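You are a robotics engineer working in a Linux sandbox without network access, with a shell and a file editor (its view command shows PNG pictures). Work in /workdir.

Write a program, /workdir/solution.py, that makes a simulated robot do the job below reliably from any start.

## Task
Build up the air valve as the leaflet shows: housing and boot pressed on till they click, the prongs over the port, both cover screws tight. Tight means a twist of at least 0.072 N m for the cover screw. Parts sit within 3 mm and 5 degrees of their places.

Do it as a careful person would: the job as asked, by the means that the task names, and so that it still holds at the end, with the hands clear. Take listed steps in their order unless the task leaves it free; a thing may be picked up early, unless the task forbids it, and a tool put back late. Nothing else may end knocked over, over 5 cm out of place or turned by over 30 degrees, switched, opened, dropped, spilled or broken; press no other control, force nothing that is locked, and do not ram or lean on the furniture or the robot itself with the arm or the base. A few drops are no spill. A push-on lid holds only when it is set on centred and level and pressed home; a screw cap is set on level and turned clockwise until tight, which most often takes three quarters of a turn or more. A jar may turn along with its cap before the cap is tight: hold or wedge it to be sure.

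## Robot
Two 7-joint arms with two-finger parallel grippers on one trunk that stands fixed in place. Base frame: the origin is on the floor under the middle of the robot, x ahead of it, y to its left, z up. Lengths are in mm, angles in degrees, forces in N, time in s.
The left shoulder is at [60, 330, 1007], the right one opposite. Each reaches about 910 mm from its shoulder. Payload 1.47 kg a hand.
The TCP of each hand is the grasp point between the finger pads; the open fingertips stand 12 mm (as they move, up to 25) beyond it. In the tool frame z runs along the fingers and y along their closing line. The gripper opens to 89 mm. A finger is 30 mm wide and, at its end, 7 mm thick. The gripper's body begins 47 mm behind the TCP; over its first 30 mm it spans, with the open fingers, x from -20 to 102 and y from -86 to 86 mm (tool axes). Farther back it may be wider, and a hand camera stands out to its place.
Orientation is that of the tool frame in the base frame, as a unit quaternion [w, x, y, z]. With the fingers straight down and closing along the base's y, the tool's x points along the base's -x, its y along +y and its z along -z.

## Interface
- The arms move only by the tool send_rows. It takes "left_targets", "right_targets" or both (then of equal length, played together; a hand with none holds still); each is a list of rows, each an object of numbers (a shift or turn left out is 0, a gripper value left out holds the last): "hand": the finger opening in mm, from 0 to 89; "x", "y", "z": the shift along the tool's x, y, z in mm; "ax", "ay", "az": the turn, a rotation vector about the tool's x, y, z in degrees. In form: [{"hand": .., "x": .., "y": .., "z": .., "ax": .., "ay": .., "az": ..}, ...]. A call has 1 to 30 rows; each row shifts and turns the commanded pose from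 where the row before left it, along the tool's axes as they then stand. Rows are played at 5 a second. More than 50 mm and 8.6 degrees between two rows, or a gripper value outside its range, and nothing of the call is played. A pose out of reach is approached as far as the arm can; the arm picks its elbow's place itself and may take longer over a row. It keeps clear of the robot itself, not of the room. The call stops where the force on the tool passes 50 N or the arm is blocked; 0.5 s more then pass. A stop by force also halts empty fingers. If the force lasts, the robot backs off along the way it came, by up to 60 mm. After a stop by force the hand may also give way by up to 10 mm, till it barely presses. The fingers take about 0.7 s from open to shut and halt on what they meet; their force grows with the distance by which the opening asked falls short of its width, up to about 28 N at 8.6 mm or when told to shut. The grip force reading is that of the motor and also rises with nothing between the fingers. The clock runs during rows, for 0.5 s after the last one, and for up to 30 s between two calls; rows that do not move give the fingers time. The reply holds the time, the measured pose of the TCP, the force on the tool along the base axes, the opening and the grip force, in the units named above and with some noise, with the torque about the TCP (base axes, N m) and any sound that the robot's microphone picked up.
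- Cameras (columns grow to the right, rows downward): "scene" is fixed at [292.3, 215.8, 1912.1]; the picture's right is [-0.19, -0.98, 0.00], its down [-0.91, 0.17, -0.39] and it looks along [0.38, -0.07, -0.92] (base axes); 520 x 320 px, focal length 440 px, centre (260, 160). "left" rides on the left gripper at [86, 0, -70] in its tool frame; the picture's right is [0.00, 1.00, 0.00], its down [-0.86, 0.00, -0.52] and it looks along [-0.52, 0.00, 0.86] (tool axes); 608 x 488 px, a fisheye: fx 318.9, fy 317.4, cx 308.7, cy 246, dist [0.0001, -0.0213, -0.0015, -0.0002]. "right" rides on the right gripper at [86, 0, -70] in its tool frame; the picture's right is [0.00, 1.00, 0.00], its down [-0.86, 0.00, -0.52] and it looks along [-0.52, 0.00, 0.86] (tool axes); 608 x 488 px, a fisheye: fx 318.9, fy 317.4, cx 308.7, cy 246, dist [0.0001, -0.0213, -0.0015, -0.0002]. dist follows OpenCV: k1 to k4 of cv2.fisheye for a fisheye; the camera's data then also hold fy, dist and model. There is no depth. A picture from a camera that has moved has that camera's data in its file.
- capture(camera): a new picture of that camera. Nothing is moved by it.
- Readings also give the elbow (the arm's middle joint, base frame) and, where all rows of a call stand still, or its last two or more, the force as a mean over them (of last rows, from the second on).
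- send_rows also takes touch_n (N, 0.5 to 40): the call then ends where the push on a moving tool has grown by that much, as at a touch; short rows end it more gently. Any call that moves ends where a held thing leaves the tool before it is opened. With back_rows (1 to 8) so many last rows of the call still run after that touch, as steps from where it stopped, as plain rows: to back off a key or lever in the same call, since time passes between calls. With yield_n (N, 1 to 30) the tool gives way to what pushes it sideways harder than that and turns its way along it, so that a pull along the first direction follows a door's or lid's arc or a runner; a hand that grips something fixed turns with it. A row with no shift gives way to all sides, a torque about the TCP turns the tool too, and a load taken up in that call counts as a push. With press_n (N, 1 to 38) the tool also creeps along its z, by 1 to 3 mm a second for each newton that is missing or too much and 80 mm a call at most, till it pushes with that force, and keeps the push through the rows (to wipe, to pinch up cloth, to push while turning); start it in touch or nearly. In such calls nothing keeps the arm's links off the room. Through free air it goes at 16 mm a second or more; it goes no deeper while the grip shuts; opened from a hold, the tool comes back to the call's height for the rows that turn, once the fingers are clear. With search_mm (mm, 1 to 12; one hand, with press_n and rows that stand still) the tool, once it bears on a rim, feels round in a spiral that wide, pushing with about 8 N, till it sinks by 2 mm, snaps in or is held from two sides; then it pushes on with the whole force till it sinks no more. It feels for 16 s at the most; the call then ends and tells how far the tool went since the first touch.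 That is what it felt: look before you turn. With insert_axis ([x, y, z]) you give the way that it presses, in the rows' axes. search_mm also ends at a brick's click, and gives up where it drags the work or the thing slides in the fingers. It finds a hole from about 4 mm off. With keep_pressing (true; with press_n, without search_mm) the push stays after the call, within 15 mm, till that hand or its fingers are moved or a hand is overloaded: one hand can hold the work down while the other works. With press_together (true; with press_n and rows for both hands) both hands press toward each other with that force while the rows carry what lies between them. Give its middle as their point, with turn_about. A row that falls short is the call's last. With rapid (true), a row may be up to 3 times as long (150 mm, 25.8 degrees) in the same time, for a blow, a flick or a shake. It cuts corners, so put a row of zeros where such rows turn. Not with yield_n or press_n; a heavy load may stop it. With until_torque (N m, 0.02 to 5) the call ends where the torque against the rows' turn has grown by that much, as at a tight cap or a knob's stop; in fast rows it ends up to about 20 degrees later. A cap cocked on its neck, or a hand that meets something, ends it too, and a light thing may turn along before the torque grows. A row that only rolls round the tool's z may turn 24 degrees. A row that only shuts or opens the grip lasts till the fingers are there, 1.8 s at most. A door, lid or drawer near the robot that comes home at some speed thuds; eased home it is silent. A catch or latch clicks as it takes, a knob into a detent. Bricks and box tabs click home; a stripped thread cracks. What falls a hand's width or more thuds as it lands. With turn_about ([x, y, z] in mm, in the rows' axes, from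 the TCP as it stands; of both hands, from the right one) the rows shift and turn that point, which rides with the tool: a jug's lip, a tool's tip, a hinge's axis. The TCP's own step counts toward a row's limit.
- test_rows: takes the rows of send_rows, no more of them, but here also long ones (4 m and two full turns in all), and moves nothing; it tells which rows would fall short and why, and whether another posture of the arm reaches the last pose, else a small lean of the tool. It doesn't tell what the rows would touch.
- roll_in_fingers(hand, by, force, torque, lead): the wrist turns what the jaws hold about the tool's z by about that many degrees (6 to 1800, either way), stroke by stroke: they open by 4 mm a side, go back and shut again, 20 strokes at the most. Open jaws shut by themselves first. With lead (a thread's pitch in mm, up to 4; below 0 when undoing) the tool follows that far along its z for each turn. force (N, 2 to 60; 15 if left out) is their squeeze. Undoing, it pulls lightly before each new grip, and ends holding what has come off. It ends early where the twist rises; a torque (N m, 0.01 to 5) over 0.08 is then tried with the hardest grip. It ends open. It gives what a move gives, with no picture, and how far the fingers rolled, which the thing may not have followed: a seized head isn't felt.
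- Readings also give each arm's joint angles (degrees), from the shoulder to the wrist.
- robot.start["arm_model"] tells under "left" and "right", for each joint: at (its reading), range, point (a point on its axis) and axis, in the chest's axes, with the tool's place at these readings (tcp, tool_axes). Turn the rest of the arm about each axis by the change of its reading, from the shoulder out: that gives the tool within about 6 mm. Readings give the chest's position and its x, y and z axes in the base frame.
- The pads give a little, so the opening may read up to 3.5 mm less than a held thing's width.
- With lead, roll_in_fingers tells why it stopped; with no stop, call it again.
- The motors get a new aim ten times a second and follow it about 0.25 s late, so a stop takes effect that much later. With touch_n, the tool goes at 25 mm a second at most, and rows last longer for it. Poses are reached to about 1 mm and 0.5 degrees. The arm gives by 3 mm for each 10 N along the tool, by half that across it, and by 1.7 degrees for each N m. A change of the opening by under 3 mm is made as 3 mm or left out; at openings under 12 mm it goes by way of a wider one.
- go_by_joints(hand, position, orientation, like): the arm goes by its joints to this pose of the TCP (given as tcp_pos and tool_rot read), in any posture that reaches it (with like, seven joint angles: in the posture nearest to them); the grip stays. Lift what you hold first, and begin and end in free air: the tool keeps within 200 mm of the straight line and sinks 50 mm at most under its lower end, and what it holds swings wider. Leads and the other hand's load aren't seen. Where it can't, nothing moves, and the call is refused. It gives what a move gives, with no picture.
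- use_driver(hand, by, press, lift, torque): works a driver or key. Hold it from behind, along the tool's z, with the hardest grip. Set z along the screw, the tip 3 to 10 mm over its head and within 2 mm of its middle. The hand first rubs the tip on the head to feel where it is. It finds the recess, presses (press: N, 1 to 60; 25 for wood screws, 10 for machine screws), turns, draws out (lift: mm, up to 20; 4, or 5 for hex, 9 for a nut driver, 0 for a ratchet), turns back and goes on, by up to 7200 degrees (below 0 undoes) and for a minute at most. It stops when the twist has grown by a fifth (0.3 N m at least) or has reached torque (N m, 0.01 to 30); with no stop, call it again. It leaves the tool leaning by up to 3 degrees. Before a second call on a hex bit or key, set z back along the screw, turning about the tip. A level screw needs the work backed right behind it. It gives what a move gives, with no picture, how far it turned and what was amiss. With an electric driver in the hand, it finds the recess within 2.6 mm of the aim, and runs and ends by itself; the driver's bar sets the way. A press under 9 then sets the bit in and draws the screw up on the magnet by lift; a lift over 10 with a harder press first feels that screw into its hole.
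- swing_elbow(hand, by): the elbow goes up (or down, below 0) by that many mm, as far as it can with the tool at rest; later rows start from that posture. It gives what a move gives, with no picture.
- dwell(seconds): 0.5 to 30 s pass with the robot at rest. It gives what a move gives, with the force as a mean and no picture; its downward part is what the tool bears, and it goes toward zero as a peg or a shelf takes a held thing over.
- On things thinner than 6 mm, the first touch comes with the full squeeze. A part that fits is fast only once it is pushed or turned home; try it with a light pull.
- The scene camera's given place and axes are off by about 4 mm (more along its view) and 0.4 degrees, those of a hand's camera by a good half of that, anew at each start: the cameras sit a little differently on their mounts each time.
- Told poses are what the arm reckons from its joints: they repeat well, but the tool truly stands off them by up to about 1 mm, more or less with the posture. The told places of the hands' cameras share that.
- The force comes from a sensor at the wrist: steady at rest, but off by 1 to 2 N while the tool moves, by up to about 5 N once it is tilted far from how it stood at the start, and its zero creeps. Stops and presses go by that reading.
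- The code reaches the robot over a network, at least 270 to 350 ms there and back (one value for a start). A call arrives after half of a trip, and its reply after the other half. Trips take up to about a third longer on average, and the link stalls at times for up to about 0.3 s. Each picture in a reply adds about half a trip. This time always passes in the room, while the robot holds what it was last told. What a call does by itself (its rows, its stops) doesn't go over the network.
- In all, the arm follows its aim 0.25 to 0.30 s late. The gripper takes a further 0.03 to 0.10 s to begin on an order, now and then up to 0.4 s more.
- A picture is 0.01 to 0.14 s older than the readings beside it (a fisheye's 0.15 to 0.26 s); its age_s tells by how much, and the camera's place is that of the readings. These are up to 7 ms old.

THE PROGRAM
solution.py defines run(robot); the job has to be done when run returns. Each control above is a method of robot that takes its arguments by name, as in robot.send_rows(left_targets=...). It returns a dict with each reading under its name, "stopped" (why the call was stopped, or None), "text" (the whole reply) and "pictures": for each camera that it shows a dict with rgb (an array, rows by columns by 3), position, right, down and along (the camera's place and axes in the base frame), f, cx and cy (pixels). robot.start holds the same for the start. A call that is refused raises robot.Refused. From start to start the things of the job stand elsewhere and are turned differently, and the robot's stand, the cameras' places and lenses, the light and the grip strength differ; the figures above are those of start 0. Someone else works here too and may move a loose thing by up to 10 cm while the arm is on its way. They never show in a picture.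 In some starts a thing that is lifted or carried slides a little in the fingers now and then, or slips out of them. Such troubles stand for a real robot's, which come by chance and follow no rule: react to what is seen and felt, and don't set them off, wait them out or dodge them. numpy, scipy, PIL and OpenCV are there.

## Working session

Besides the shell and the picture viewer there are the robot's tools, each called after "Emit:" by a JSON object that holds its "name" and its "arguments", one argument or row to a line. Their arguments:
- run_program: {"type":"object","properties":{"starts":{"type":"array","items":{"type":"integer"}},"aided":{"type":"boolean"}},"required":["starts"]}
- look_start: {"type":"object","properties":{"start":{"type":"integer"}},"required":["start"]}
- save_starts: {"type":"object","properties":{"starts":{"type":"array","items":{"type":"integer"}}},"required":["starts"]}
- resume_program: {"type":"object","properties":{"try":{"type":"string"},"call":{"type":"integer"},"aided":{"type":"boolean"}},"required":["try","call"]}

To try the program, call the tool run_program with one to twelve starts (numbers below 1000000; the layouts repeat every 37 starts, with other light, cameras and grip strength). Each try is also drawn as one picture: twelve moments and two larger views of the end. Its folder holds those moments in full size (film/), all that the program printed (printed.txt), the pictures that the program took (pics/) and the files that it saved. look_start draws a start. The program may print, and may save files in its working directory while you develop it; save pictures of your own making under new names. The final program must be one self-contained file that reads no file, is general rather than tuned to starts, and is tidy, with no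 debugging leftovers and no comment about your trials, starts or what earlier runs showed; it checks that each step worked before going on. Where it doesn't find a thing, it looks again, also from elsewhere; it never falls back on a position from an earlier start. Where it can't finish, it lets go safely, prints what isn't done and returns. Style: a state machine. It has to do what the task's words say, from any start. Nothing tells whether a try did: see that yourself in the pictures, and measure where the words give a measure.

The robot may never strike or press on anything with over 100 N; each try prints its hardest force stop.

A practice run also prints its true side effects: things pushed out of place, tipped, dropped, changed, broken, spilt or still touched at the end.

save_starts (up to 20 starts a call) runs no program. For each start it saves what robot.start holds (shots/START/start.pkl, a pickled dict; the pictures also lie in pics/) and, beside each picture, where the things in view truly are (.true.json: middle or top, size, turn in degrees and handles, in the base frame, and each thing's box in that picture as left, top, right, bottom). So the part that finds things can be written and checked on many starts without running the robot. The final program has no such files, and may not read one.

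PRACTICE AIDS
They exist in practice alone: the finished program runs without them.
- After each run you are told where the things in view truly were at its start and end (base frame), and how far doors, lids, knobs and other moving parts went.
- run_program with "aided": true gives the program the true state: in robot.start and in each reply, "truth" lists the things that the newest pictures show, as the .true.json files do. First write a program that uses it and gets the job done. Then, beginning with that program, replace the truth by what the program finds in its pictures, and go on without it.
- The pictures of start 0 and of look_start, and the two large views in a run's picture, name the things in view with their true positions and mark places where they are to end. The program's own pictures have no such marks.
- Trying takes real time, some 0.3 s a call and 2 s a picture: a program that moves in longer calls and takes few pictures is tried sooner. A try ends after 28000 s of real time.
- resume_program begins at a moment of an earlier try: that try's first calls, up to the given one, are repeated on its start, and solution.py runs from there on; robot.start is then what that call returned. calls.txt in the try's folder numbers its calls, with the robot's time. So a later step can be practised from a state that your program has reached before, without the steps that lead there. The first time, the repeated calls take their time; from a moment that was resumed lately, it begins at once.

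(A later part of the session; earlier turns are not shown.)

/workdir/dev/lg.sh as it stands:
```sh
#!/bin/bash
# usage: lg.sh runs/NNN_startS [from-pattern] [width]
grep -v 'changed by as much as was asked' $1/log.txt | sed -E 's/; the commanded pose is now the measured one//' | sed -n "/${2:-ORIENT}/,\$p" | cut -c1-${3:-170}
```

```bash
cd /workdir; dev/lg.sh runs/037_start12 ORIENT 150 | grep -v '^   fit d' | head -420
```

```text
#0 ORIENT  call 0 t 0
   calibrate d [-2.1 -2.3  0.5] 0.56
   valve [600.3  29.7 850. ] 0.16 [(array([ 1.3, -0.9, -0.8]), array([-0.1,  0.2,  0.1])), (array([ 0.3,  0.6, -1.2]), array([-0.2,  0.1, -0.1]))]
#1 SURVEY inlet spring call 36 t 83
    spring[146 255]t0 poppet[-103   94]t0 gasket[-54 315]t0 housing[ 43 165]t0 spring[-80 192]t0 piston[120 355]t0 buffer[  44 -247]t0 ring[  63 -318]
   cpu 32
#2 LOCATE inlet spring call 61 t 130
   examine inlet spring f0.62 s1.01 u0.0 t0
   at [148.1 255.7 -12. ] tilt 0.0 TRUE-me [-0.5  0.6  0.3] tilt 0/0
#3 PICK inlet spring call 68 t 169
   seat(l s0 tau42 pt42 tw81>-105 o10 c5.4)
   refine 1 f2.48 s1.15 d [-0.1  0.1  0. ]
   refine 3 f0.87 s1.08 d [-0.  0.  0.]
   feel False tool-goal [-0.1 -0.5  0.5] F [ 0.   0.2 -0.2] gap 34.6
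   in hand gap 24.8 d [-0.1  0.5 -0.2] [-1.1 -0.1 -0.8] TRUE-me [-0.3  0.5  0.7] tilt 0/1
#4 AIM inlet spring call 78 t 185
   in hand gap 24.8 d [ 0.1 -0.3  0. ] [ 1.3 -0.1  1.1] TRUE-me [-0.   0.6 -0.8] tilt 1/2
#5 SEAT inlet spring call 82 t 197
   feel True tool-goal [-0.7 -0.6 12.8] F [ 0.6 -0.2  1.3] gap 24.8
#6 VERIFY inlet spring call 91 t 218
   at [ -0.9   1.8 -42.5] tilt 4.0 TRUE-me [ 0.4 -0.5  0.8] tilt 0/4
#7 LOCATE inlet poppet call 97 t 230
   examine inlet poppet f1.27 s1.07 u0.0 t0
   examine rubber buffer f0.19 s0.35 u0.0 t0
   examine thrust ring f-0.41 s0.00 u0.0 t15
   examine dust boot f0.39 s0.44 u0.0 t125
   at [-103.    93.9    0. ] tilt 0.0 TRUE-me [-0.4  0.4 -0.3] tilt 0/0
#8 PICK inlet poppet call 103 t 242
   seat(r s0 tau10 pt10 tw53>35 o10 c0.1)
   refine 1 f1.79 s1.05 d [-0.7  0.7  0. ]
   refine 3 f1.37 s1.08 d [-0.3  0.8  0. ]
   feel False tool-goal [-0.2  0.1 -0.8] F [-0.1  0.   0. ] gap 21.7
   in hand gap 11.9 d [-0.2  0.8 -0.1] [-2.6 -0.1 -0.3] TRUE-me [-0.  -0.1 -0.3] tilt 1/3
#9 AIM inlet poppet call 121 t 278
   in hand gap 11.9 d [-0.2  0.2 -0.1] [ 0.6 -0.   0.2] TRUE-me [ 0.3  0.6 -0.2] tilt 3/0
#10 SEAT inlet poppet call 124 t 283
   feel True tool-goal [ 0.6 -0.2  2.9] F [0.  0.1 0. ] gap 11.9
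#11 VERIFY inlet poppet call 132 t 297
   at [  1.    0.4 -25.2] tilt 0.2 TRUE-me [-0.3 -1.1 -1.1] tilt 0/0
#12 LOCATE fibre gasket call 138 t 307
   examine fibre gasket f1.59 s1.20 u0.0 t0
   examine piston spring f0.03 s0.00 u0.0 t25
   at [-54.7 314.8   8. ] tilt 0.0 TRUE-me [-0.7  0.5  0.1] tilt 0/0
#13 PICK fibre gasket call 145 t 324
   seat(l s0 tau0 pt0 tw3>-30 o10 c0.1)
   refine 1 f1.49 s1.16 d [ 0.2 -0.  -0.1]
   refine 3 f1.56 s1.20 d [ 0.   0.  -0.2]
   feel False tool-goal [-0.1 -0.4  0.1] F [ 0.1 -0.5  0.2] gap 73.5
   in hand gap 64.0 d [-0.1 -0.4  0.2] [-0.9 -0.3  0.3] TRUE-me [-0.1  0.3  0.8] tilt 1/1
#14 AIM fibre gasket call 158 t 344
   in hand gap 64.0 d [-0.1  0.   0.2] [-0.1 -0.1 -0.1] TRUE-me [-0.2  0.2  0.4] tilt 0/0
#15 SEAT fibre gasket call 161 t 350
   feel True tool-goal [0.3 0.6 3.8] F [ 0.2 -0.3  0. ] gap 64.0
#16 VERIFY fibre gasket call 166 t 358
   at [ 0.2  0.5 -1.2] tilt 1.0 TRUE-me [-0.5  0.8  1.3] tilt 0/1
#17 LOCATE piston housing call 172 t 367
   examine piston housing f1.56 s1.35 u0.0 t0
   at [ 45.  164.7  -0. ] tilt 0.0 TRUE-me [-0.4  0.6  0.3] tilt 0/0 yaw -90.0/0.1
#18 PICK piston housing call 178 t 379
   seat(l s0 tau0 pt0 tw-90>-90 o10 c0.5)
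   refine 1 f1.11 s1.23 d [-0.6 -0.3 -0.1]
   refine 3 f1.40 s1.32 d [-0.1 -0.1 -0.3]
   feel False tool-goal [ 0.   0.  -0.2] F [ 0.2 -0.1  0. ] gap 23.1
   in hand gap 13.6 d [-0.3 -0.2  0.7] [-0.8 -0.2  0.7] TRUE-me [-0.7  0.8  0.5] tilt 1/1 yaw -91.0/-0.8
#19 AIM piston housing call 188 t 394
   in hand gap 13.6 d [ 0.  -0.   0.2] [-0.3 -0.1  0.1] TRUE-me [-0.3  0.4  1.1] tilt 0/0 yaw -90.0/0.0
#20 SEAT piston housing call 191 t 400
   feel True tool-goal [0.8 0.1 2.3] F [ 0.  -0.1 -1.4] gap 13.6
#21 VERIFY piston housing call 196 t 410
   at [ 0.2 -0.  -5.3] tilt 0.4 TRUE-me [-0.3  0.4  0.6] tilt 0/0 yaw -90.0/-0.1
#22 PRESS piston housing call 202 t 420
   feel True tool-goal [ 0.4 -0.1  4.8] F [0.4 0.2 0.8] gap 75.9
     [210] send_rows: heard: snap
   press 20 True z 917.1 [-1.8  2.5 19.9]
     [211] send_rows: stopped in row 2 (left hand): the held thing left the tool
#23 VERIFY piston housing call 212 t 439
   at [ 0.   0.  -6.5] tilt 0.0 TRUE-me [-0.4  0.2  0.8] tilt 0/0 yaw -90.0/-0.0
#24 LOCATE piston spring call 218 t 450
   examine piston spring f1.46 s1.26 u0.0 t0
   at [-79.4 191.5  -0. ] tilt 0.0 TRUE-me [-0.9 -0.2  0.8] tilt 0/0
#25 PICK piston spring call 224 t 462
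   seat(r s1 tau16 pt16 tw46>25 o10 c1.9)
   refine 1 f1.75 s1.42 d [ 0.3 -0.2  0. ]
   refine 3 f1.48 s1.15 d [ 0.1 -0.2 -0. ]
   feel False tool-goal [ 0.2  0.2 -0.3] F [ 0.   0.1 -0.1] gap 39.5
   in hand gap 29.0 d [0.1 0.8 0.1] [-0.7 -0.2  0.8] TRUE-me [-0.4  0.7  0.2] tilt 1/0
#26 AIM piston spring call 242 t 494
   in hand gap 29.0 d [0.2 0.3 0.1] [ 0.1 -0.2  0.1] TRUE-me [-0.9  0.1  0.4] tilt 1/0
#27 SEAT piston spring call 245 t 500
   feel True tool-goal [-0.4 -0.7 24.7] F [ 0.4  0.  -0.7] gap 29.0
   feel True tool-goal [ 0.2 -0.4 29.4] F [-0.5 -0.3 -0.5] gap 29.0
   feel True tool-goal [ 0.5 -0.7 28.8] F [ 0.3 -2.1 -1.5] gap 29.0
   feel True tool-goal [-0.1  1.  31.8] F [-0.2  0.1  0.2] gap 29.0
   feel True tool-goal [ 0.6 -0.4 21.7] F [ 0.2 -0.8 -0.8] gap 29.0
   feel True tool-goal [ 0.3 -0.9 29.3] F [ 1.1 -1.2 -0.4] gap 29.0
   in hand gap 29.0 d [-0.3 -0.1 -0.2] [0.4 0.2 0.7] TRUE-me [-0.   0.5  0.9] tilt 1/1
   feel True tool-goal [ 0.1 -1.2 28.8] F [-0.2 -1.7 -1.2] gap 29.0
   feel True tool-goal [ 0.3  0.  30.9] F [ 0.1 -0.6 -0.3] gap 29.0
   feel True tool-goal [ 0.6 -0.6 28.8] F [ 2.  -0.6 -1.1] gap 29.0
   feel True tool-goal [ 0.4 -0.3 29. ] F [ 2.  -1.1 -1.6] gap 29.0
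   feel True tool-goal [ 0.3 -0.9 25.7] F [ 0.8 -0.2 -1. ] gap 29.0
   feel True tool-goal [ 0.7 -0.6 29.1] F [ 0.4 -1.6 -1.6] gap 29.0
   in hand gap 29.0 d [ 0.3 -0.2  0.1] [0.7 0.5 0.1] TRUE-me [-1.2  1.2  0.2] tilt 2/1
   feel True tool-goal [-0.2  0.6 31.9] F [0.1 0.1 0.2] gap 29.0
   feel True tool-goal [ 0.8 -0.5 26.7] F [ 1.  -0.3 -1.1] gap 29.0
   feel True tool-goal [ 0.9 -0.4 29.3] F [ 2.  -1.5  0. ] gap 29.0
   feel True tool-goal [ 0.9 -0.4 29.3] F [ 2.2 -1.3 -1.9] gap 29.0
   feel True tool-goal [ 0.4 -0.2 28.4] F [ 2.4 -0.7 -1.4] gap 29.0
   feel True tool-goal [-0.2  0.3 31.5] F [-0.2  0.   0. ] gap 29.0
   in hand gap 29.0 d [ 0.1 -0.4 -0.1] [0.6 0.6 0.1] TRUE-me [-0.6  1.   0.6] tilt 3/1
  !! SEAT: the piston spring would not go in
#28 RECOVER piston spring call 366 t 672
#29 PUT_DOWN piston spring call 367 t 675
   in hand gap 29.0 d [ 0.6 -0.1  0.3] [ 0.6  0.5 -0.3] TRUE-me [ 0.3 -0.5 -0.1] tilt 2/1
   feel True tool-goal [ 0.3 -0.2  4.6] F [-0.4  0.2 -0.3] gap 29.0
#30 LOCATE piston spring call 374 t 692
   examine piston spring f1.40 s0.97 u0.0 t0
   at [-153.8  -50.   -12. ] tilt 0.0 TRUE-me [-0.5  0.3  0.8] tilt 0/0
#31 PICK piston spring call 383 t 712
   seat(l s0 tau5 pt5 tw-44>-30 o10 c2.3)
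   refine 1 f1.54 s1.19 d [ 0.1  0.2 -0. ]
   refine 4 f1.43 s1.24 d [ 0.   0.2 -0. ]
   feel False tool-goal [0.  0.5 0.5] F [0.1 0.1 0.6] gap 39.2
   in hand gap 29.7 d [-0.4 -0.6 -0.2] [0.5 0.1 0.4] TRUE-me [-0.6  0.4  0. ] tilt 0/1
#32 AIM piston spring call 403 t 754
   in hand gap 29.7 d [-0.1  0.1  0. ] [ 0.2 -0.  -0.1] TRUE-me [-0.4 -0.2  0.2] tilt 0/0
#33 SEAT piston spring call 406 t 759
   feel True tool-goal [-0.4  0.1  8.5] F [0.6 0.1 1.1] gap 29.7
#34 VERIFY piston spring call 415 t 778
   at [ 1.   1.4 -9.1] tilt 1.9 TRUE-me [-1.  -0.6  0.9] tilt 0/2
#35 LOCATE valve piston call 424 t 796
   examine valve piston f1.08 s1.17 u0.0 t0
   examine plunger f0.59 s0.38 u0.0 t90
   at [119.5 354.5 -12. ] tilt 0.0 TRUE-me [0.2 0.8 0.4] tilt 0/0
#36 PICK valve piston call 430 t 808
   seat(l s0 tau5 pt5 tw6>-30 o10 c0.0)
   refine 1 f1.13 s1.19 d [ 0.2  0.2 -0. ]
   refine 3 f1.10 s1.21 d [ 0.1  0.1 -0.1]
   feel False tool-goal [ 0.7 -0.7  0.4] F [ 0.2 -0.3  0.5] gap 23.4
   in hand gap 13.6 d [-0.1 -0.1 -0. ] [ 0.6 -0.2  0. ] TRUE-me [0.3 0.9 0.7] tilt 1/0
#37 AIM valve piston call 440 t 824
   in hand gap 13.6 d [-0.2 -0.2  0.1] [ 0.5  0.1 -0.9] TRUE-me [0.4 0.3 0.7] tilt 1/1
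#38 SEAT valve piston call 443 t 831
   feel True tool-goal [-0.5 -0.7  1.9] F [0.1 0.  0.7] gap 13.6
#39 VERIFY valve piston call 448 t 842
   at [ 0.5 -0.6 14.6] tilt 0.6 TRUE-me [-1.   0.7  0.8] tilt 0/1
#40 LOCATE rubber buffer call 454 t 851
   examine rubber buffer f1.15 s1.08 u13.5 t2
   examine dust boot f1.08 s0.61 u3.2 t27
   at [  41.9 -247.7   -1.1] tilt 1.5 TRUE-me [0.6 0.9 1.6] tilt 0/2
#41 PICK rubber buffer call 461 t 867
   seat(r s0 tau0 pt2 tw-4>35 o10 c0.0)
   refine 1 f1.11 s1.08 d [-0.5 -0.1 -0. ]
   refine 3 f1.14 s1.07 d [-0.2 -0.   0. ]
   feel True tool-goal [ 0.5 -0.2  0.7] F [ 0.1  0.  -0.4] gap 43.0
   in hand gap 32.5 d [-1.3  0.2 -0.6] [-1.1  0.1  0.1] TRUE-me [1.4 0.  2.8] tilt 0/2
#42 AIM rubber buffer call 472 t 884
   in hand gap 32.5 d [-0.4  0.4  0.1] [ 1.4  0.  -0.2] TRUE-me [1.5 2.  3.7] tilt 2/2
#43 SEAT rubber buffer call 475 t 890
   feel True tool-goal [ 0.6  0.2 21.3] F [-0.1 -0.1  0. ] gap 32.5
   feel True tool-goal [-0.5 -0.1 20.1] F [ 0.1 -0.5 -0.3] gap 32.5
   feel True tool-goal [ 0.  -0.4 20.1] F [ 0.  -0.3 -0.4] gap 32.5
   feel True tool-goal [-0.2 -0.7 20.3] F [ 0.  -0.1 -0.3] gap 32.5
   feel True tool-goal [ 0.5  0.7 20.9] F [-0.2 -0.3 -0.5] gap 32.5
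   feel True tool-goal [-0.  -0.3 20.7] F [-0.2 -0.2 -0.4] gap 32.5
   in hand gap 32.5 d [-0.4  0.3  0. ] [-0.3 -0.2 -0.1] TRUE-me [1.5 2.3 3.7] tilt 0/0
   feel True tool-goal [-0.1 -0.  21. ] F [-0.2 -0.5 -0.3] gap 32.5
   feel True tool-goal [ 0.2  0.  18.9] F [-0.3  0.1 -0.8] gap 32.5
   feel True tool-goal [ 0.3  0.5 20.9] F [ 0.1 -0.1 -0.1] gap 32.5
   feel True tool-goal [-0.  -0.3 20.2] F [-0.2 -0.2 -0.3] gap 32.5
   feel True tool-goal [ 0.4 -0.3  8.5] F [ 0.  -0.6 -0.2] gap 33.6
#44 VERIFY rubber buffer call 534 t 973
   at [ 0.4 -0.4 37.6] tilt 0.2 TRUE-me [-0.8  0.6  1.9] tilt 0/0
#45 LOCATE thrust ring call 540 t 983
   examine thrust ring f1.06 s0.82 u0.0 t0
   at [  60.3 -319.     8. ] tilt 0.0 TRUE-me [ 1.4  1.3 -0.1] tilt 0/0
#46 PICK thrust ring call 546 t 995
   seat(r s0 tau0 pt0 tw4>35 o10 c0.5)
   refine 1 f1.00 s0.96 d [ 1.6  0.5 -0. ]
   refine 3 f1.03 s0.88 d [ 1.3  0.4 -0.1]
   feel False tool-goal [-0.3 -0.5  0.3] F [ 0.1 -0.1 -0.9] gap 47.9
   in hand gap 38.1 d [-0.1  0.3  0.2] [-0.1  0.  -0.8] TRUE-me [0.1 0.4 0.3] tilt 0/0
#47 AIM thrust ring call 556 t 1011
   in hand gap 38.1 d [0.1 0.3 0.2] [1.1 0.  0.1] TRUE-me [-0.7  0.4  0.6] tilt 0/1
#48 SEAT thrust ring call 559 t 1017
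   feel True tool-goal [0.3 0.5 1.9] F [ 0.3 -0.2 -0.3] gap 37.4
#49 VERIFY thrust ring call 568 t 1032
   at [ 1.  -0.  52.1] tilt 0.5 TRUE-me [-1.3  0.3  0.8] tilt 0/1
#50 LOCATE top cover call 574 t 1042
   examine top cover f1.54 s1.06 u0.0 t0
   at [  55.  -150.4   -0. ] tilt 0.0 TRUE-me [-1.3  0.7 -0.1] tilt 0/0 yaw -90.0/0.6
#51 PICK top cover call 580 t 1056
   seat(r s0 tau0 pt0 tw31>30 o10 c0.0)
   refine 1 f0.98 s1.10 d [ 1. -0. -0.]
   refine 3 f1.34 s1.06 d [ 0.3 -0.1 -0.3]
   feel False tool-goal [-0.5 -0.1 -0.4] F [ 0.  -0.3 -0.7] gap 60.9
   in hand gap 50.8 d [0.1 0.6 0.9] [0.1 0.1 0.1] TRUE-me [-1.7  0.4  0.5] tilt 0/0 yaw -90.0/1.0
#52 AIM top cover call 590 t 1072
   in hand gap 50.8 d [-0.1 -0.2  0.3] [-0.2  0.1 -0.3] TRUE-me [-2.1  0.3  1. ] tilt 0/0 yaw -91.0/0.4
#53 SEAT top cover call 593 t 1078
   feel True tool-goal [0.2 0.1 1.6] F [ 0.2  0.1 -0.3] gap 50.8
#54 VERIFY top cover call 599 t 1090
   at [-0.9 -0.9 44.2] tilt 0.0 TRUE-me [-0.3  0.9  2.7] tilt 0/0 yaw -92.0/-2.1
#55 LOCATE cover screw call 605 t 1100
   examine cover screw f2.34 s1.14 u1.8 t84
   examine plunger f0.23 s0.14 u0.0 t90
   at [ 149.5 -268.1  -11.1] tilt 84.0 TRUE-me [-0.1  1.   1.2] tilt 80/84
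#56 PICK cover screw call 611 t 1114
   RELAY(r s3 tau85 pt1 tw-21>90 o10 c7.1) ->t81 [-148.   -27.5]
   RELAY(r s3 tau85 pt1 tw-21>90 o10 c7.1) ->t81 [-148.   -27.5]
   refine 1 f2.60 s1.19 d [-0.7 -0.4  0. ]
   refine 3 f2.41 s1.04 d [-0.3 -0.2 -0. ]
   feel True tool-goal [-0.6 -0.2  1. ] F [ 0.  -0.4 -0.4] gap 19.6
#57 PUT_DOWN cover screw call 620 t 1139
   feel True tool-goal [0.6 0.  1.2] F [ 0.1 -0.5 -0.1] gap 9.1
#58 LOCATE cover screw call 625 t 1151
   examine cover screw f2.02 s1.13 u2.4 t97
   examine plunger f0.14 s0.12 u0.0 t90
   at [-145.  -27.   -8.] tilt 97.3 TRUE-me [0.5 0.  0.1] tilt 80/97
#59 PICK cover screw call 631 t 1165
   RELAY(r s2 tau100 pt3 tw78>90 o10 c6.5) ->t81 [-148.   -27.5]
   RELAY(r s2 tau100 pt3 tw78>90 o10 c6.5) ->t81 [-148.   -27.5]
   refine 1 f1.85 s1.24 d [ 0.2 -0.1 -0. ]
   refine 3 f1.94 s1.16 d [0.1 0.1 0. ]
   feel True tool-goal [-0.3  0.1  0.9] F [ 0.4 -0.3 -0.2] gap 14.3
#60 PUT_DOWN cover screw call 641 t 1196
   feel True tool-goal [ 0.9 -0.7  3.6] F [-0.1 -0.6 -0.1] gap 8.8
#61 LOCATE cover screw call 646 t 1205
   examine cover screw f2.04 s0.94 u0.0 t81
   examine plunger f0.05 s0.22 u0.0 t90
   at [-147.   -27.9  -10.1] tilt 80.7 TRUE-me [-0.3  0.1 -0.3] tilt 80/81
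#62 PICK cover screw call 655 t 1226
   seat(r s0 tau81 pt0 tw89>135 o10 c3.9)
   refine 1 f1.73 s1.32 d [-0.1  0.3  0. ]
   refine 4 f1.92 s1.03 d [-0.1  0.2  0. ]
   feel True tool-goal [-0.1  0.5  1.1] F [-0.1 -0.4  0.2] gap 18.9
   in hand gap 8.8 d [-0.6  0.3 -0.2] [-0.1  0.1  0.5] TRUE-me [-0.1 -0.2  1.9] tilt 79/81
#63 AIM cover screw call 666 t 1244
   in hand gap 8.8 d [-0.2  0.7 -0.3] [-0.6  0.   2.7] TRUE-me [-1.7 -0.   1. ] tilt 2/3
#64 SEAT cover screw call 669 t 1252
   feel True tool-goal [ 0.5 -0.3  5.5] F [ 0.  -0.7  0.5] gap 8.8
   feel True tool-goal [0.9 0.2 0.2] F [3.  0.  0.5] gap 9.1
#65 VERIFY cover screw call 677 t 1265
   at [ 1.5 45.7 45.1] tilt 2.3 TRUE-me [-0.1  1.3  0.9] tilt 0/2
#66 LOCATE cover screw call 686 t 1287
   examine cover screw f2.36 s0.98 u0.0 t81
   examine plunger f0.19 s0.27 u0.0 t90
   at [-141.1   19.5  -10.1] tilt 80.7 TRUE-me [-0.6  0.9 -0.3] tilt 80/81
#67 PICK cover screw call 693 t 1306
   seat(r s0 tau81 pt0 tw66>-60 o10 c3.5)
   refine 1 f2.13 s1.38 d [0.5 0.7 0. ]
   refine 3 f2.11 s0.96 d [ 0.1 -0.   0. ]
   feel True tool-goal [-0.6 -0.1  1. ] F [-0.2 -0.3  1. ] gap 18.5
   in hand gap 8.8 d [-0.4  0.4 -0.2] [-0.1  0.1  0.3] TRUE-me [0.1 0.6 1.8] tilt 81/81
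#68 AIM cover screw call 713 t 1342
   in hand gap 8.8 d [0.1 0.3 0.2] [-0.1 -0.   0.9] TRUE-me [ 0.6 -0.1  1.4] tilt 0/1
#69 SEAT cover screw call 717 t 1354
   feel True tool-goal [ 0.2 -0.1  9. ] F [ 0.2 -0.2  0.6] gap 8.8
   feel True tool-goal [ 0.7  0.6 -0. ] F [0.3 0.  0.2] gap 8.8
#70 VERIFY cover screw call 732 t 1376
   at [  1.9 -47.2  44.8] tilt 2.7 TRUE-me [-0.5  0.8  1.2] tilt 0/3
#71 TIGHTEN cover screw call 738 t 1389
   feel True tool-goal [-0.1  0.9  6.5] F [0.4 0.  0.1] gap 15.7
     [748] roll_in_fingers: fingers rolled: 776.0 | strokes: 9
   feel True tool-goal [0.6 0.2 6.2] F [0.8 0.4 0.2] gap 14.7
     [756] roll_in_fingers: fingers rolled: 900.0 | strokes: 6
   feel True tool-goal [0.2 0.7 5.7] F [0.3 0.  0.8] gap 14.3
     [764] roll_in_fingers: fingers rolled: 435.0 | strokes: 5 | stopped: the twist at the wrist rose to the torque asked for
   feel True tool-goal [-0.1 -0.2  6.7] F [-0.5  0.4  0.3] gap 14.3
   feel True tool-goal [-0.3 -0.1  8. ] F [0.3 0.  0.4] gap 16.1
  !! TIGHTEN: the fingers did not reach the cover beside a screw
#72 RECOVER cover screw call 776 t 1603
#73 TIGHTEN cover screw call 777 t 1604
   feel True tool-goal [0.2 0.1 7.7] F [ 0.4 -0.2  0.3] gap 16.1
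     [783] roll_in_fingers: fingers rolled: 0.0 | strokes: 0 | stopped: the grip shut on nothing
   feel True tool-goal [0.1 0.8 6.2] F [0.1 0.7 0.1] gap 16.1
   roll 40 {'until_torque': 0.08} None 0.0 [0.03, 0.03, -0.02]
   feel True tool-goal [-0.2  0.9  6.3] F [-0.4  0.8  0.3] gap 15.7
     [801] roll_in_fingers: fingers rolled: 2.0 | strokes: 2 | stopped: the twist at the wrist rose to the torque asked for
   feel True tool-goal [0.2 0.5 6.7] F [ 0.  -0.1  0.3] gap 15.7
     [808] send_rows: stopped in row 3 (left hand): the torque grew by the amount asked
   roll 40 {'until_torque': 0.08} stopped in row 3 (left hand): the torque grew by the amount asked 8.8 [0.05, 0.08, -0.04]
#74 TIGHTEN cover screw call 812 t 1678
   feel True tool-goal [-0.1 -0.2  4.8] F [ 0.  -0.4 -0.3] gap 15.7
     [820] roll_in_fingers: fingers rolled: 900.0 | strokes: 6
   feel True tool-goal [ 0.3 -0.1  5. ] F [ 0.1 -0.4 -0.3] gap 14.7
     [828] roll_in_fingers: fingers rolled: 900.0 | strokes: 8
   feel True tool-goal [-0.  -0.2  4.7] F [-0.5 -0.7  0. ] gap 15.7
     [838] roll_in_fingers: fingers rolled: 414.0 | strokes: 6 | stopped: the grip shut on nothing
   feel True tool-goal [-0.  -0.3  4.8] F [-0.1 -0.3  0. ] gap 16.1
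     [846] send_rows: stopped in row 5 (right hand): the torque grew by the amount asked
   roll 40 {'until_torque': 0.08} stopped in row 5 (right hand): the torque grew by the amount asked 8.8 [0.09, -0.07, 0.02]
#75 LOCATE plunger call 850 t 1917
   examine plunger f0.48 s1.35 u12.0 t0
   at [  -0.8 -253.2   -0. ] tilt 0.0 TRUE-me [0.5 1.5 0.4] tilt 0/0
#76 PICK plunger call 856 t 1928
   seat(r s0 tau0 pt0 tw8>33 o10 c0.0)
   refine 1 f0.56 s1.55 d [ 1.5  0.8 -0. ]
   refine 3 f0.53 s1.35 d [ 0.   0.6 -0. ]
   feel False tool-goal [ 0.1 -0.3  0.3] F [-0.2 -0.3 -0.5] gap 21.7
   in hand gap 11.9 d [-0.1  0.1 -0.1] [ 0.3  0.1 -0. ] TRUE-me [0.9 0.6 0.2] tilt 2/1
#77 AIM plunger call 866 t 1944
   in hand gap 11.9 d [-0.1  0.7 -0. ] [-0.1  0.2 -0.3] TRUE-me [-0.9  1.1  0.6] tilt 1/0
#78 SEAT plunger call 869 t 1950
   feel True tool-goal [ 0.8 -0.6 15.8] F [ 0.6 -0.7 -1.4] gap 11.9
   feel True tool-goal [ 0.7 -0.5 16.5] F [ 1.6 -0.5  0.1] gap 11.9
   feel True tool-goal [ 0.  -0.6 17.3] F [ 0.2 -0.4  0.1] gap 11.9
   feel True tool-goal [ 0.2 -0.7 12. ] F [ 2.2 -1.4 -1.6] gap 11.9
   feel True tool-goal [ 0.5 -1.  15.9] F [ 0.1 -0.9 -1.1] gap 11.9
   feel True tool-goal [ 0.3 -0.1 16.5] F [-0.3 -0.8 -0.4] gap 11.9
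   in hand gap 11.9 d [-0.   0.7 -0.1] [-1.9  0.2  0.1] TRUE-me [-1.2  1.7  0.4] tilt 1/2
   feel True tool-goal [ 0.7 -0.5 16.7] F [-0.2 -0.6 -0.6] gap 11.9
   feel True tool-goal [-0.3  0.5 17.7] F [ 0.1 -0.5 -0.6] gap 11.9
   feel True tool-goal [-0.  -0.4 16.3] F [-0.9 -0.9 -0.4] gap 11.9
   feel True tool-goal [ 0.5 -1.  16. ] F [-0.5 -2.7 -1.5] gap 11.9
   feel True tool-goal [ 0.4  0.1 17.2] F [ 0.3 -0.4  0.3] gap 11.9
   feel True tool-goal [ 0.3  0.5 16.6] F [-0.2  0.  -0.2] gap 11.9
   in hand gap 11.9 d [0.2 0.  0.1] [0.8 0.3 0.2] TRUE-me [-0.2  1.4  0.9] tilt 1/1
   feel True tool-goal [ 0.3 -0.3 17. ] F [-0.3 -1.1 -0.3] gap 11.9
   feel True tool-goal [ 0.1  0.4 16.7] F [ 0.1 -0.2 -0.2] gap 11.9
   feel True tool-goal [ 0.3 -0.7 17.3] F [-0.8 -0.9 -0.1] gap 11.9
   feel True tool-goal [ 0.2 -0.8 16.6] F [ 0.3 -1.   0.1] gap 11.9
   feel True tool-goal [-0.3  0.3 18. ] F [ 0.  -1.4  0.3] gap 11.9
   feel True tool-goal [ 0.8  0.3 17.2] F [ 0.4 -0.3  0.1] gap 11.9
   in hand gap 11.9 d [ 0.3 -0.   0.1] [0.8 0.3 0.2] TRUE-me [-0.4  1.2  0.5] tilt 1/1
  !! SEAT: the plunger would not go in
#79 RECOVER plunger call 981 t 2106
#80 PUT_DOWN plunger call 982 t 2109
   in hand gap 11.9 d [0.5 0.2 0.3] [ 0.3  0.  -0.2] TRUE-me [0.6 1.9 0.9] tilt 1/1
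   feel True tool-goal [-0.6  0.3  3.5] F [-0.2 -0.3  0.1] gap 11.9
#81 LOCATE plunger call 989 t 2128
   examine plunger f0.39 s1.24 u0.0 t0
   at [  -0.4 -252.2   -0. ] tilt 0.0 TRUE-me [-1.   0.5  0.4] tilt 0/0
#82 PICK plunger call 998 t 2146
   seat(r s0 tau0 pt0 tw11>33 o10 c0.0)
   refine 1 f0.37 s1.55 d [ 0.6 -0.4 -0. ]
   refine 4 f0.39 s1.24 d [ 0.1 -0.3 -0. ]
   feel False tool-goal [ 0.5 -0.4  0.5] F [-0.5 -0.7 -0.4] gap 21.3
   in hand gap 11.9 d [-0.3  0.  -0. ] [-0.4 -0.2  0.1] TRUE-me [-0.3  0.9  0.5] tilt 2/0
#83 AIM plunger call 1008 t 2161
   in hand gap 11.9 d [0.  0.  0.1] [-0.6 -0.1  0.1] TRUE-me [-0.5  0.5 -0.1] tilt 2/0
#84 SEAT plunger call 1011 t 2166
   feel True tool-goal [ 0.5 -0.4 16.8] F [ 0.3 -0.3  0.1] gap 11.9
   feel True tool-goal [ 0.6 -0.  17.3] F [ 0.3 -0.2  0. ] gap 11.5
   feel True tool-goal [ 0.9 -0.1 17.5] F [ 0.6 -0.4  0.1] gap 11.5
   feel True tool-goal [ 0.2 -0.4  7.9] F [ 0.4 -1.4 -1.1] gap 11.5
   feel True tool-goal [ 0.5 -0.2  2.3] F [-0.2 -0.8  0.2] gap 11.5
#85 VERIFY plunger call 1047 t 2220
   at [ 0.5 -0.3 58.8] tilt 0.5 TRUE-me [-0.8  0.4  2.5] tilt 0/0
#86 LOCATE dust boot call 1056 t 2237
   examine dust boot f1.01 s0.95 u0.0 t0
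   at [  -4.8 -319.    -0. ] tilt 0.0 TRUE-me [ 1.4  1.3 -0.5] tilt 0/0
#87 PICK dust boot call 1062 t 2255
   seat(r s0 tau0 pt0 tw8>33 o10 c0.0)
   refine 1 f1.10 s1.20 d [ 1.3  0.2 -0. ]
   refine 3 f1.05 s0.97 d [ 0.7  0.2 -0.1]
   feel False tool-goal [-0.1 -0.3 -0.1] F [-0.3 -0.6 -0.6] gap 41.6
     [1070] send_rows: stopped in row 2 (right hand): the held thing left the tool
  !! PICK: the right hand was stopped: stopped in row 2 (right hand): the held thing left the tool
#88 RECOVER dust boot call 1070 t 2271
#89 PUT_DOWN dust boot call 1071 t 2273
   in hand gap 29.7 d [0. 0. 0.] [ 0.4 -0.   0. ] TRUE-me [ 150.3 -287.6   -2.4] tilt 0/0
   feel True tool-goal [ 0.  -0.1  0.2] F [-0.5 -0.7 -0.1] gap 29.7
#90 LOCATE dust boot call 1078 t 2294
   examine dust boot f-0.64 s0.00 u0.0 t90
  !! The dust boot is not where it was.
#91 SURVEY dust boot call 1087 t 2312
    boot[  -3 -320]t0 screwdriver[ -75 -225]t88 cloth 1253
#92 LOCATE dust boot call 1112 t 2356
   examine dust boot f1.16 s0.88 u0.0 t0
   at [  -3.6 -318.7   -0. ] tilt 0.0 TRUE-me [ 0.3 -0.1 -0.5] tilt 0/0
#93 PICK dust boot call 1122 t 2381
   seat(r s0 tau0 pt0 tw1>33 o10 c0.0)
   refine 1 f1.33 s1.16 d [ 0.  -0.7 -0. ]
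   refine 4 f1.21 s0.94 d [-0.1 -0.4 -0.1]
   feel False tool-goal [ 0.1  0.  -1. ] F [-0.5 -0.5 -0.4] gap 40.9
   in hand gap 29.0 d [0.3 0.1 0.4] [ 1.1 -0.2 -0.1] TRUE-me [-0.8  0.2 -0.5] tilt 0/2
#94 AIM dust boot call 1132 t 2398
   in hand gap 29.0 d [0.2 0.  0.2] [ 0.9 -0.  -0. ] TRUE-me [-1.4 -0.1 -0.1] tilt 2/1
#95 SEAT dust boot call 1135 t 2404
   feel True tool-goal [ 0.5  0.3 14.9] F [-0.3 -0.6 -0.1] gap 32.9
   feel True tool-goal [ 0.3  0.8 14.9] F [-0.1 -0.7  0.2] gap 32.9
   feel True tool-goal [ 0.3  0.3 15.5] F [-0.3 -0.3  0.2] gap 32.9
   feel True tool-goal [ 0.4 -0.  16.5] F [-0.2 -0.2  0.3] gap 32.9
   feel True tool-goal [-0.1 -0.   2.9] F [-0.6 -0.6  0.6] gap 32.9
#96 VERIFY dust boot call 1167 t 2453
   at [-1.1 -1.4 67.8] tilt 1.8 TRUE-me [0.5 1.5 0.7] tilt 0/2
#97 PRESS dust boot call 1176 t 2471
   feel True tool-goal [-0.  -0.1  5.5] F [-0.4 -0.3  1.4] gap 15.0
     [1185] send_rows: heard: snap
   press 20 True z 964.2 [-6.3  2.4 19.6]
#98 VERIFY dust boot call 1187 t 2504
   at [ 0.4 -0.4 69.6] tilt 3.6 TRUE-me [-0.3  1.2 -2.1] tilt 0/4
#99 FINISH  call 1196 t 2521
  !! The valve is built up.
END t 2534.1 calls 1197
```

View /workdir/runs/037_start12/film.png

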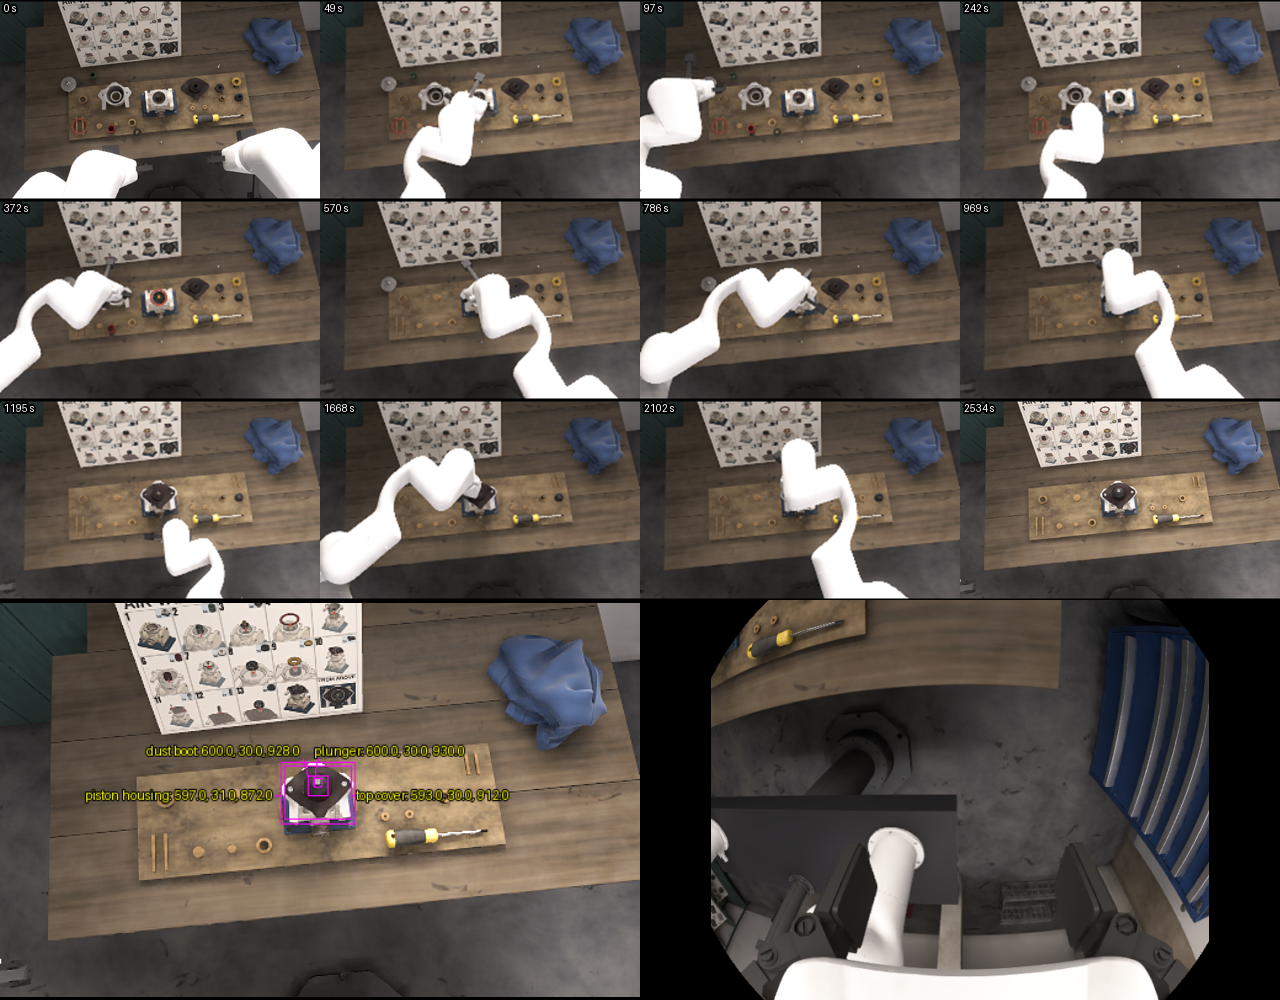

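```bash
cd /workdir; for s in 3 12 13 35; do ls -la --time-style=full-iso runs/037_start$s | awk '{print $7,$9}' | tr '\n' ' '; echo; ls runs/037_start$s/pics/*.png | wc -l; done; ls -la --time-style=full-iso runs/037_start12/pics/*.png | awk 'NR%12==1{print $7,$9}'; nproc; free -g; head -5 runs/037_start12/calls.txt; cat runs/037_start12/printed.txt | tail
```

```text
  18:17:16.170019547 . 17:32:01.486019547 .. 00:00:00.000000000 calls.txt 18:15:57.566019547 data.pkl 18:17:15.918019547 film 00:00:00.000000000 film.png 18:15:57.566019547 log.txt 18:15:49.832376725 pics 17:32:01.963618604 printed.txt 17:32:01.260492062 solution.py 
183
  19:08:57.854019547 . 17:32:01.486019547 .. 00:00:00.000000000 calls.txt 19:06:42.458019547 data.pkl 19:08:57.206019547 film 00:00:00.000000000 film.png 19:06:42.462019547 log.txt 19:06:14.925810056 pics 17:32:02.244625559 printed.txt 17:32:01.493866970 solution.py 
174
  18:50:38.018019547 . 17:32:01.486019547 .. 00:00:00.000000000 calls.txt 18:48:37.554019547 data.pkl 18:50:36.722019547 film 00:00:00.000000000 film.png 18:48:37.554019547 log.txt 18:48:30.650068945 pics 17:32:01.722058673 printed.txt 17:32:01.006332222 solution.py 
156
  18:53:13.194019547 . 17:32:01.486019547 .. 00:00:00.000000000 calls.txt 18:51:05.874019547 data.pkl 18:53:12.702019547 film 00:00:00.000000000 film.png 18:51:05.878019547 log.txt 18:50:39.735965104 pics 17:32:01.998019547 printed.txt 17:32:01.311262551 solution.py 
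159
00:00:00.000000000 runs/037_start12/pics/000_left.png
00:00:00.000000000 runs/037_start12/pics/048_right.png
00:00:00.000000000 runs/037_start12/pics/1012_right.png
00:00:00.000000000 runs/037_start12/pics/1122_right.png
00:00:00.000000000 runs/037_start12/pics/1169_right.png
00:00:00.000000000 runs/037_start12/pics/1241_right.png
00:00:00.000000000 runs/037_start12/pics/151_right.png
00:00:00.000000000 runs/037_start12/pics/214_left.png
00:00:00.000000000 runs/037_start12/pics/274_right.png
00:00:00.000000000 runs/037_start12/pics/441_left.png
00:00:00.000000000 runs/037_start12/pics/502_left.png
00:00:00.000000000 runs/037_start12/pics/603_right.png
00:00:00.000000000 runs/037_start12/pics/664_right.png
00:00:00.000000000 runs/037_start12/pics/739_right.png
00:00:00.000000000 runs/037_start12/pics/919_right.png
2
               total        used        free      shared  buff/cache   available
Mem:               3           0           3           0           0           3
Swap:              0           0           0
1 3.4 s go_by_joints
2 6.9 s go_by_joints
3 10.3 s send_rows
4 12.1 s send_rows
5 12.5 s capture
```

```bash
cd /workdir; dev/lg.sh runs/037_start3 ORIENT 130 | grep -v '^   fit d\|refine\|examine' | cut -c1-125
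```

```text
#0 ORIENT  call 0 t 0
   calibrate d [-3.7 -2.6 -1.1] 0.66
   valve [650.1  80.1 848.4] 0.2 [(array([0.7, 1.9, 2. ]), array([-0.1,  0.2,  0.1])), (array([-0.9,  1.3,  0.1]), array([-0.
#1 SURVEY inlet spring call 36 t 84
    spring[112 377]t13 poppet[-97 114]t0 gasket[-55 315]t0 housing[ 58 217]t0 spring[-83 388]t0 piston[ 21 326]t0 buffer[ -15
   cpu 44
#2 LOCATE cover screw call 61 t 132
   at [149.5 -11.6 -10.3] tilt 84.7 TRUE-me [-0.7 -0.1  0.5] tilt 80/85
#3 PICK cover screw call 68 t 178
   RELAY(l s7 tau65 pt20 tw6>30 o10 c9.6) ->t81 [-146.1  -68.1]
   feel False tool-goal [0.1 0.  0.9] F [-0.3  0.7  1.9] gap 28.4
#4 PUT_DOWN cover screw call 76 t 201
   feel True tool-goal [-0.  -0.   4.1] F [0.5 0.2 0.5] gap 9.6
#5 LOCATE inlet spring call 81 t 212
   at [113.1 376.9 -12. ] tilt 0.0 TRUE-me [-0.2  0.1  0.3] tilt 0/0
#6 PICK inlet spring call 87 t 226
   seat(l s0 tau42 pt42 tw110>55 o10 c4.5)
   feel False tool-goal [-0.1 -0.  -0.2] F [0.2 0.5 0.3] gap 34.8
   in hand gap 24.9 d [0.3 0.1 0.1] [-0.1 -0.1  0.2] TRUE-me [ 0.1 -0.6  1. ] tilt 0/0
#7 AIM inlet spring call 97 t 241
   in hand gap 24.9 d [-0.   0.   0.2] [-0.8 -0.1  0.8] TRUE-me [-0.2 -0.   0.6] tilt 0/1
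#8 SEAT inlet spring call 100 t 248
   feel True tool-goal [-0.2 -0.  13.7] F [0.  0.2 1.1] gap 24.9
#9 VERIFY inlet spring call 105 t 259
   at [ -2.2  -0.2 -43.5] tilt 2.8 TRUE-me [ 0.4 -0.1  3.4] tilt 0/3
#10 LOCATE inlet poppet call 111 t 271
   at [-97.8 114.   -0. ] tilt 0.0 TRUE-me [-0.3 -0.1 -0.2] tilt 0/0
#11 PICK inlet poppet call 117 t 282
   seat(r s0 tau10 pt10 tw52>35 o10 c0.1)
   feel False tool-goal [-0.8 -0.2 -0.2] F [ 0.4 -0.4  0.1] gap 21.5
   in hand gap 11.9 d [0.1 0.3 0. ] [-0.4  0.  -0.1] TRUE-me [-0.7 -0.6  0.6] tilt 1/1
#12 AIM inlet poppet call 134 t 317
   in hand gap 11.9 d [ 0.1 -0.3  0.1] [0.7 0.  0.1] TRUE-me [-0.5 -0.9  0.3] tilt 1/1
#13 SEAT inlet poppet call 137 t 322
   feel True tool-goal [0.1 0.1 3.8] F [ 0.3 -0.2  0.7] gap 11.9
#14 VERIFY inlet poppet call 144 t 335
   at [ -0.4   0.7 -25.2] tilt 0.8 TRUE-me [ 0.4 -0.5  0.6] tilt 0/1
#15 LOCATE fibre gasket call 150 t 346
   at [-54.9 314.8   8. ] tilt 0.0 TRUE-me [-0.3  0.1  0.1] tilt 0/0
#16 PICK fibre gasket call 157 t 363
   seat(l s0 tau0 pt0 tw3>-25 o10 c0.0)
   feel False tool-goal [-0.1 -0.4  0.3] F [0.3 0.2 0.4] gap 73.7
   in hand gap 63.5 d [-0.   0.3  0.3] [-1.4 -0.3  1.2] TRUE-me [-0.2  0.4  1.2] tilt 2/2
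#17 AIM fibre gasket call 170 t 383
   in hand gap 63.5 d [-0.  -0.3  0. ] [-0.  -0.   0.2] TRUE-me [-0.2  0.5  1.5] tilt 0/0
#18 SEAT fibre gasket call 173 t 389
   feel True tool-goal [0.4 0.3 5.7] F [0.3 0.5 0.9] gap 62.9
#19 VERIFY fibre gasket call 180 t 400
   at [-0.2  0.3 -0.3] tilt 1.1 TRUE-me [ 0.1 -0.4  2. ] tilt 0/1
#20 LOCATE piston housing call 186 t 409
   at [ 61.1 217.   -1. ] tilt 0.3 TRUE-me [-0.1 -0.   1.3] tilt 0/0 yaw -90.0/0.5
#21 PICK piston housing call 192 t 420
   seat(l s0 tau0 pt0 tw-90>-90 o10 c0.7)
   feel False tool-goal [-0.9  0.5  0.7] F [0.1 0.3 0.1] gap 23.2
   in hand gap 13.6 d [-0.3  0.   0.5] [-0.5  0.2  0.1] TRUE-me [ 0.3 -0.2  1.6] tilt 0/0 yaw -90.0/0.3
#22 AIM piston housing call 202 t 440
   in hand gap 13.6 d [-0.3 -0.1 -0.1] [ 0.1 -0.1  0. ] TRUE-me [-0.8 -0.1  1.5] tilt 0/0 yaw -90.0/0.3
#23 SEAT piston housing call 205 t 445
   feel True tool-goal [ 0.5 -0.   3.5] F [ 0.4  0.1 -1.4] gap 13.6
#24 VERIFY piston housing call 214 t 460
   at [ 0.5 -0.2 -3.9] tilt 0.3 TRUE-me [-0.6  0.2  0.8] tilt 0/0 yaw -90.0/0.0
#25 PRESS piston housing call 220 t 470
   feel True tool-goal [-0.3 -0.3  6.2] F [-0.2  0.3  1.3] gap 76.0
     [225] send_rows: heard: snap
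   press 20 True z 915.1 [-1.7  0.7 15.5]
     [226] send_rows: stopped in row 2 (left hand): the held thing left the tool
#26 VERIFY piston housing call 227 t 487
   at [ 0.3 -0.3 -5. ] tilt 0.0 TRUE-me [-0.5  0.2  1. ] tilt 0/0 yaw -90.0/-0.1
#27 LOCATE piston spring call 233 t 497
   at [-81.9 387.9 -12. ] tilt 0.0 TRUE-me [-0.2  0.   0.8] tilt 0/0
#28 PICK piston spring call 239 t 510
   seat(l s0 tau5 pt5 tw19>-25 o10 c2.3)
   feel False tool-goal [0.4 0.7 0.3] F [0.  0.2 0.4] gap 40.0
   in hand gap 29.6 d [-0.1  0.6 -0. ] [-2.2 -0.1 -0.1] TRUE-me [-0.4 -0.1  0.7] tilt 0/2
#29 AIM piston spring call 251 t 528
   in hand gap 29.6 d [ 0.4 -0.7  0.3] [2.2 0.1 0.1] TRUE-me [-0.9  0.1  1.1] tilt 2/2
#30 SEAT piston spring call 254 t 535
   feel True tool-goal [-0.4  0.5 22.8] F [ 0.8  0.1 -0.4] gap 29.6
   feel True tool-goal [-0.4  0.1  9.4] F [0.1 0.1 0.4] gap 29.6
#31 VERIFY piston spring call 268 t 561
   at [-1.  -1.6 -6.8] tilt 4.8 TRUE-me [-0.1  0.4  0.3] tilt 0/5
#32 LOCATE valve piston call 274 t 570
   at [ 20.9 325.8  -0. ] tilt 0.0 TRUE-me [-0.   0.2  0.4] tilt 0/0
#33 PICK valve piston call 280 t 582
   seat(l s0 tau5 pt5 tw7>-25 o10 c0.0)
   feel False tool-goal [ 0.6 -0.3  0.3] F [-0.2  0.2  0.8] gap 23.5
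   in hand gap 13.9 d [0.3 0.4 0.2] [-0.6 -0.4  0.2] TRUE-me [-0.3  0.1  1.7] tilt 1/1
#34 AIM valve piston call 291 t 600
   in hand gap 13.9 d [ 0.1 -0.4  0. ] [ 0.5 -0.1 -0.1] TRUE-me [-0.3 -0.4  1.9] tilt 1/0
#35 SEAT valve piston call 294 t 606
   feel True tool-goal [0.5 0.2 2.5] F [-0.2  0.2  0.3] gap 13.9
#36 VERIFY valve piston call 299 t 617
   at [ 0.9 -0.3 15.4] tilt 0.6 TRUE-me [ 0.  -0.   1.5] tilt 0/1
#37 LOCATE rubber buffer call 305 t 627
   at [ -16.2 -379.8  -12. ] tilt 0.0 TRUE-me [ 0.1 -0.3  0.5] tilt 0/0
#38 PICK rubber buffer call 312 t 643
   seat(r s0 tau10 pt10 tw-93>35 o10 c1.2)
   feel False tool-goal [ 0.1 -0.2 -0.8] F [-0.3 -0.1  0.1] gap 42.9
   in hand gap 31.3 d [-0.  -0.4  0.2] [ 0.4 -0.  -0.2] TRUE-me [-0.  -0.5  1.7] tilt 0/0
#39 AIM rubber buffer call 323 t 664
   in hand gap 31.3 d [-1.6  0.3  3.1] [ 0.  -1.7 -0.4] TRUE-me [1.6 1.1 4.9] tilt 0/2
   in hand gap 31.3 d [-0.1  0.1  0.1] [ 0.8 -0.1  0.1] TRUE-me [1.7 1.9 5.2] tilt 2/1
#40 SEAT rubber buffer call 329 t 676
   feel True tool-goal [ 0.  -0.2 11. ] F [-0.6  0.   0.2] gap 31.9
#41 VERIFY rubber buffer call 338 t 691
  !! The rubber buffer is not on its seat.
#42 SURVEY rubber buffer call 344 t 700
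    buffer[ 111 -169]t97 ring[  62 -317]t0 cover[  48 -150]t0 screw[ 135 -101]t81 screw[-154  -69]t81 plunger[   0 -251]t0 bo
   cpu 26
#43 LOCATE rubber buffer call 369 t 746
  !! The rubber buffer is not where it was.
#44 SURVEY rubber buffer call 376 t 785
  !! The rubber buffer was not seen on the bench.
    buffer-t0 ring[  62 -317]t0 cover[  48 -150]t0 screw[ 135 -102]t76 screw[-153  -69]t81 plunger[   0 -251]t0 boot[  54 -26
   cpu 25
#45 VERIFY rubber buffer call 401 t 828
  !! The rubber buffer is not on its seat.
#46 SURVEY rubber buffer call 410 t 870
  !! The rubber buffer was not seen on the bench.
    buffer-t0 ring[  62 -317]t0 cover[  48 -150]t0 screw[ 136 -104]t81 screw[-153  -69]t81 plunger[   1 -251]t0 boot[  54 -26
#47 VERIFY rubber buffer call 435 t 918
  !! The rubber buffer is not on its seat.
#48 SURVEY rubber buffer call 448 t 963
    buffer[ 110 -167]t98 ring[  62 -317]t0 cover[  48 -150]t0 screw[ 135 -101]t81 screw[-153  -69]t81 plunger[   0 -251]t0 bo
#49 LOCATE rubber buffer call 473 t 1011
  !! The rubber buffer is not where it was.
#50 SURVEY rubber buffer call 485 t 1051
  !! The rubber buffer was not seen on the bench.
    buffer-t0 ring[  62 -317]t0 cover[  48 -150]t0 screw[ 135 -101]t81 screw[-153  -69]t81 plunger[   1 -252]t0 boot[  54 -26
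#51 VERIFY rubber buffer call 510 t 1092
  !! The rubber buffer is not on its seat.
#52 SURVEY rubber buffer call 522 t 1131
  !! The rubber buffer was not seen on the bench.
    buffer-t0 ring[  62 -317]t0 cover[  48 -149]t0 screw[ 135 -101]t81 screw[-153  -69]t81 plunger[   1 -251]t0 boot[  54 -26
   cpu 27
#53 VERIFY rubber buffer call 547 t 1182
  !! The rubber buffer is not on its seat.
#54 SURVEY rubber buffer call 560 t 1236
  !! The rubber buffer was not seen on the bench.
    buffer-t0 ring[  62 -317]t0 cover[  48 -149]t0 screw[ 135 -101]t81 screw[-153  -69]t81 plunger[   0 -252]t0 boot[  54 -26
#55 VERIFY rubber buffer call 585 t 1292
  !! The rubber buffer is not on its seat.
#56 SURVEY rubber buffer call 597 t 1335
    buffer[ 111 -171]t91 ring[  62 -317]t0 cover[  48 -149]t0 screw[ 136 -101]t81 screw[-153  -69]t81 plunger[   1 -251]t0 bo
#57 LOCATE rubber buffer call 622 t 1390
  !! The rubber buffer is not where it was.
#58 SURVEY rubber buffer call 635 t 1432
    buffer[ 111 -167]t82 ring[  62 -317]t0 cover[  48 -149]t0 screw[ 135 -101]t81 screw[-154  -68]t81 plunger[   0 -251]t0 bo
   cpu 26
#59 LOCATE rubber buffer call 660 t 1474
  !! The rubber buffer is not where it was.
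#60 FINISH rubber buffer call 673 t 1527
  !! Not done: fit the rubber buffer, fit the thrust ring, fit the top cover, fit the cover screw, fit the cover screw, fit t
END t 1534.5 calls 674
```

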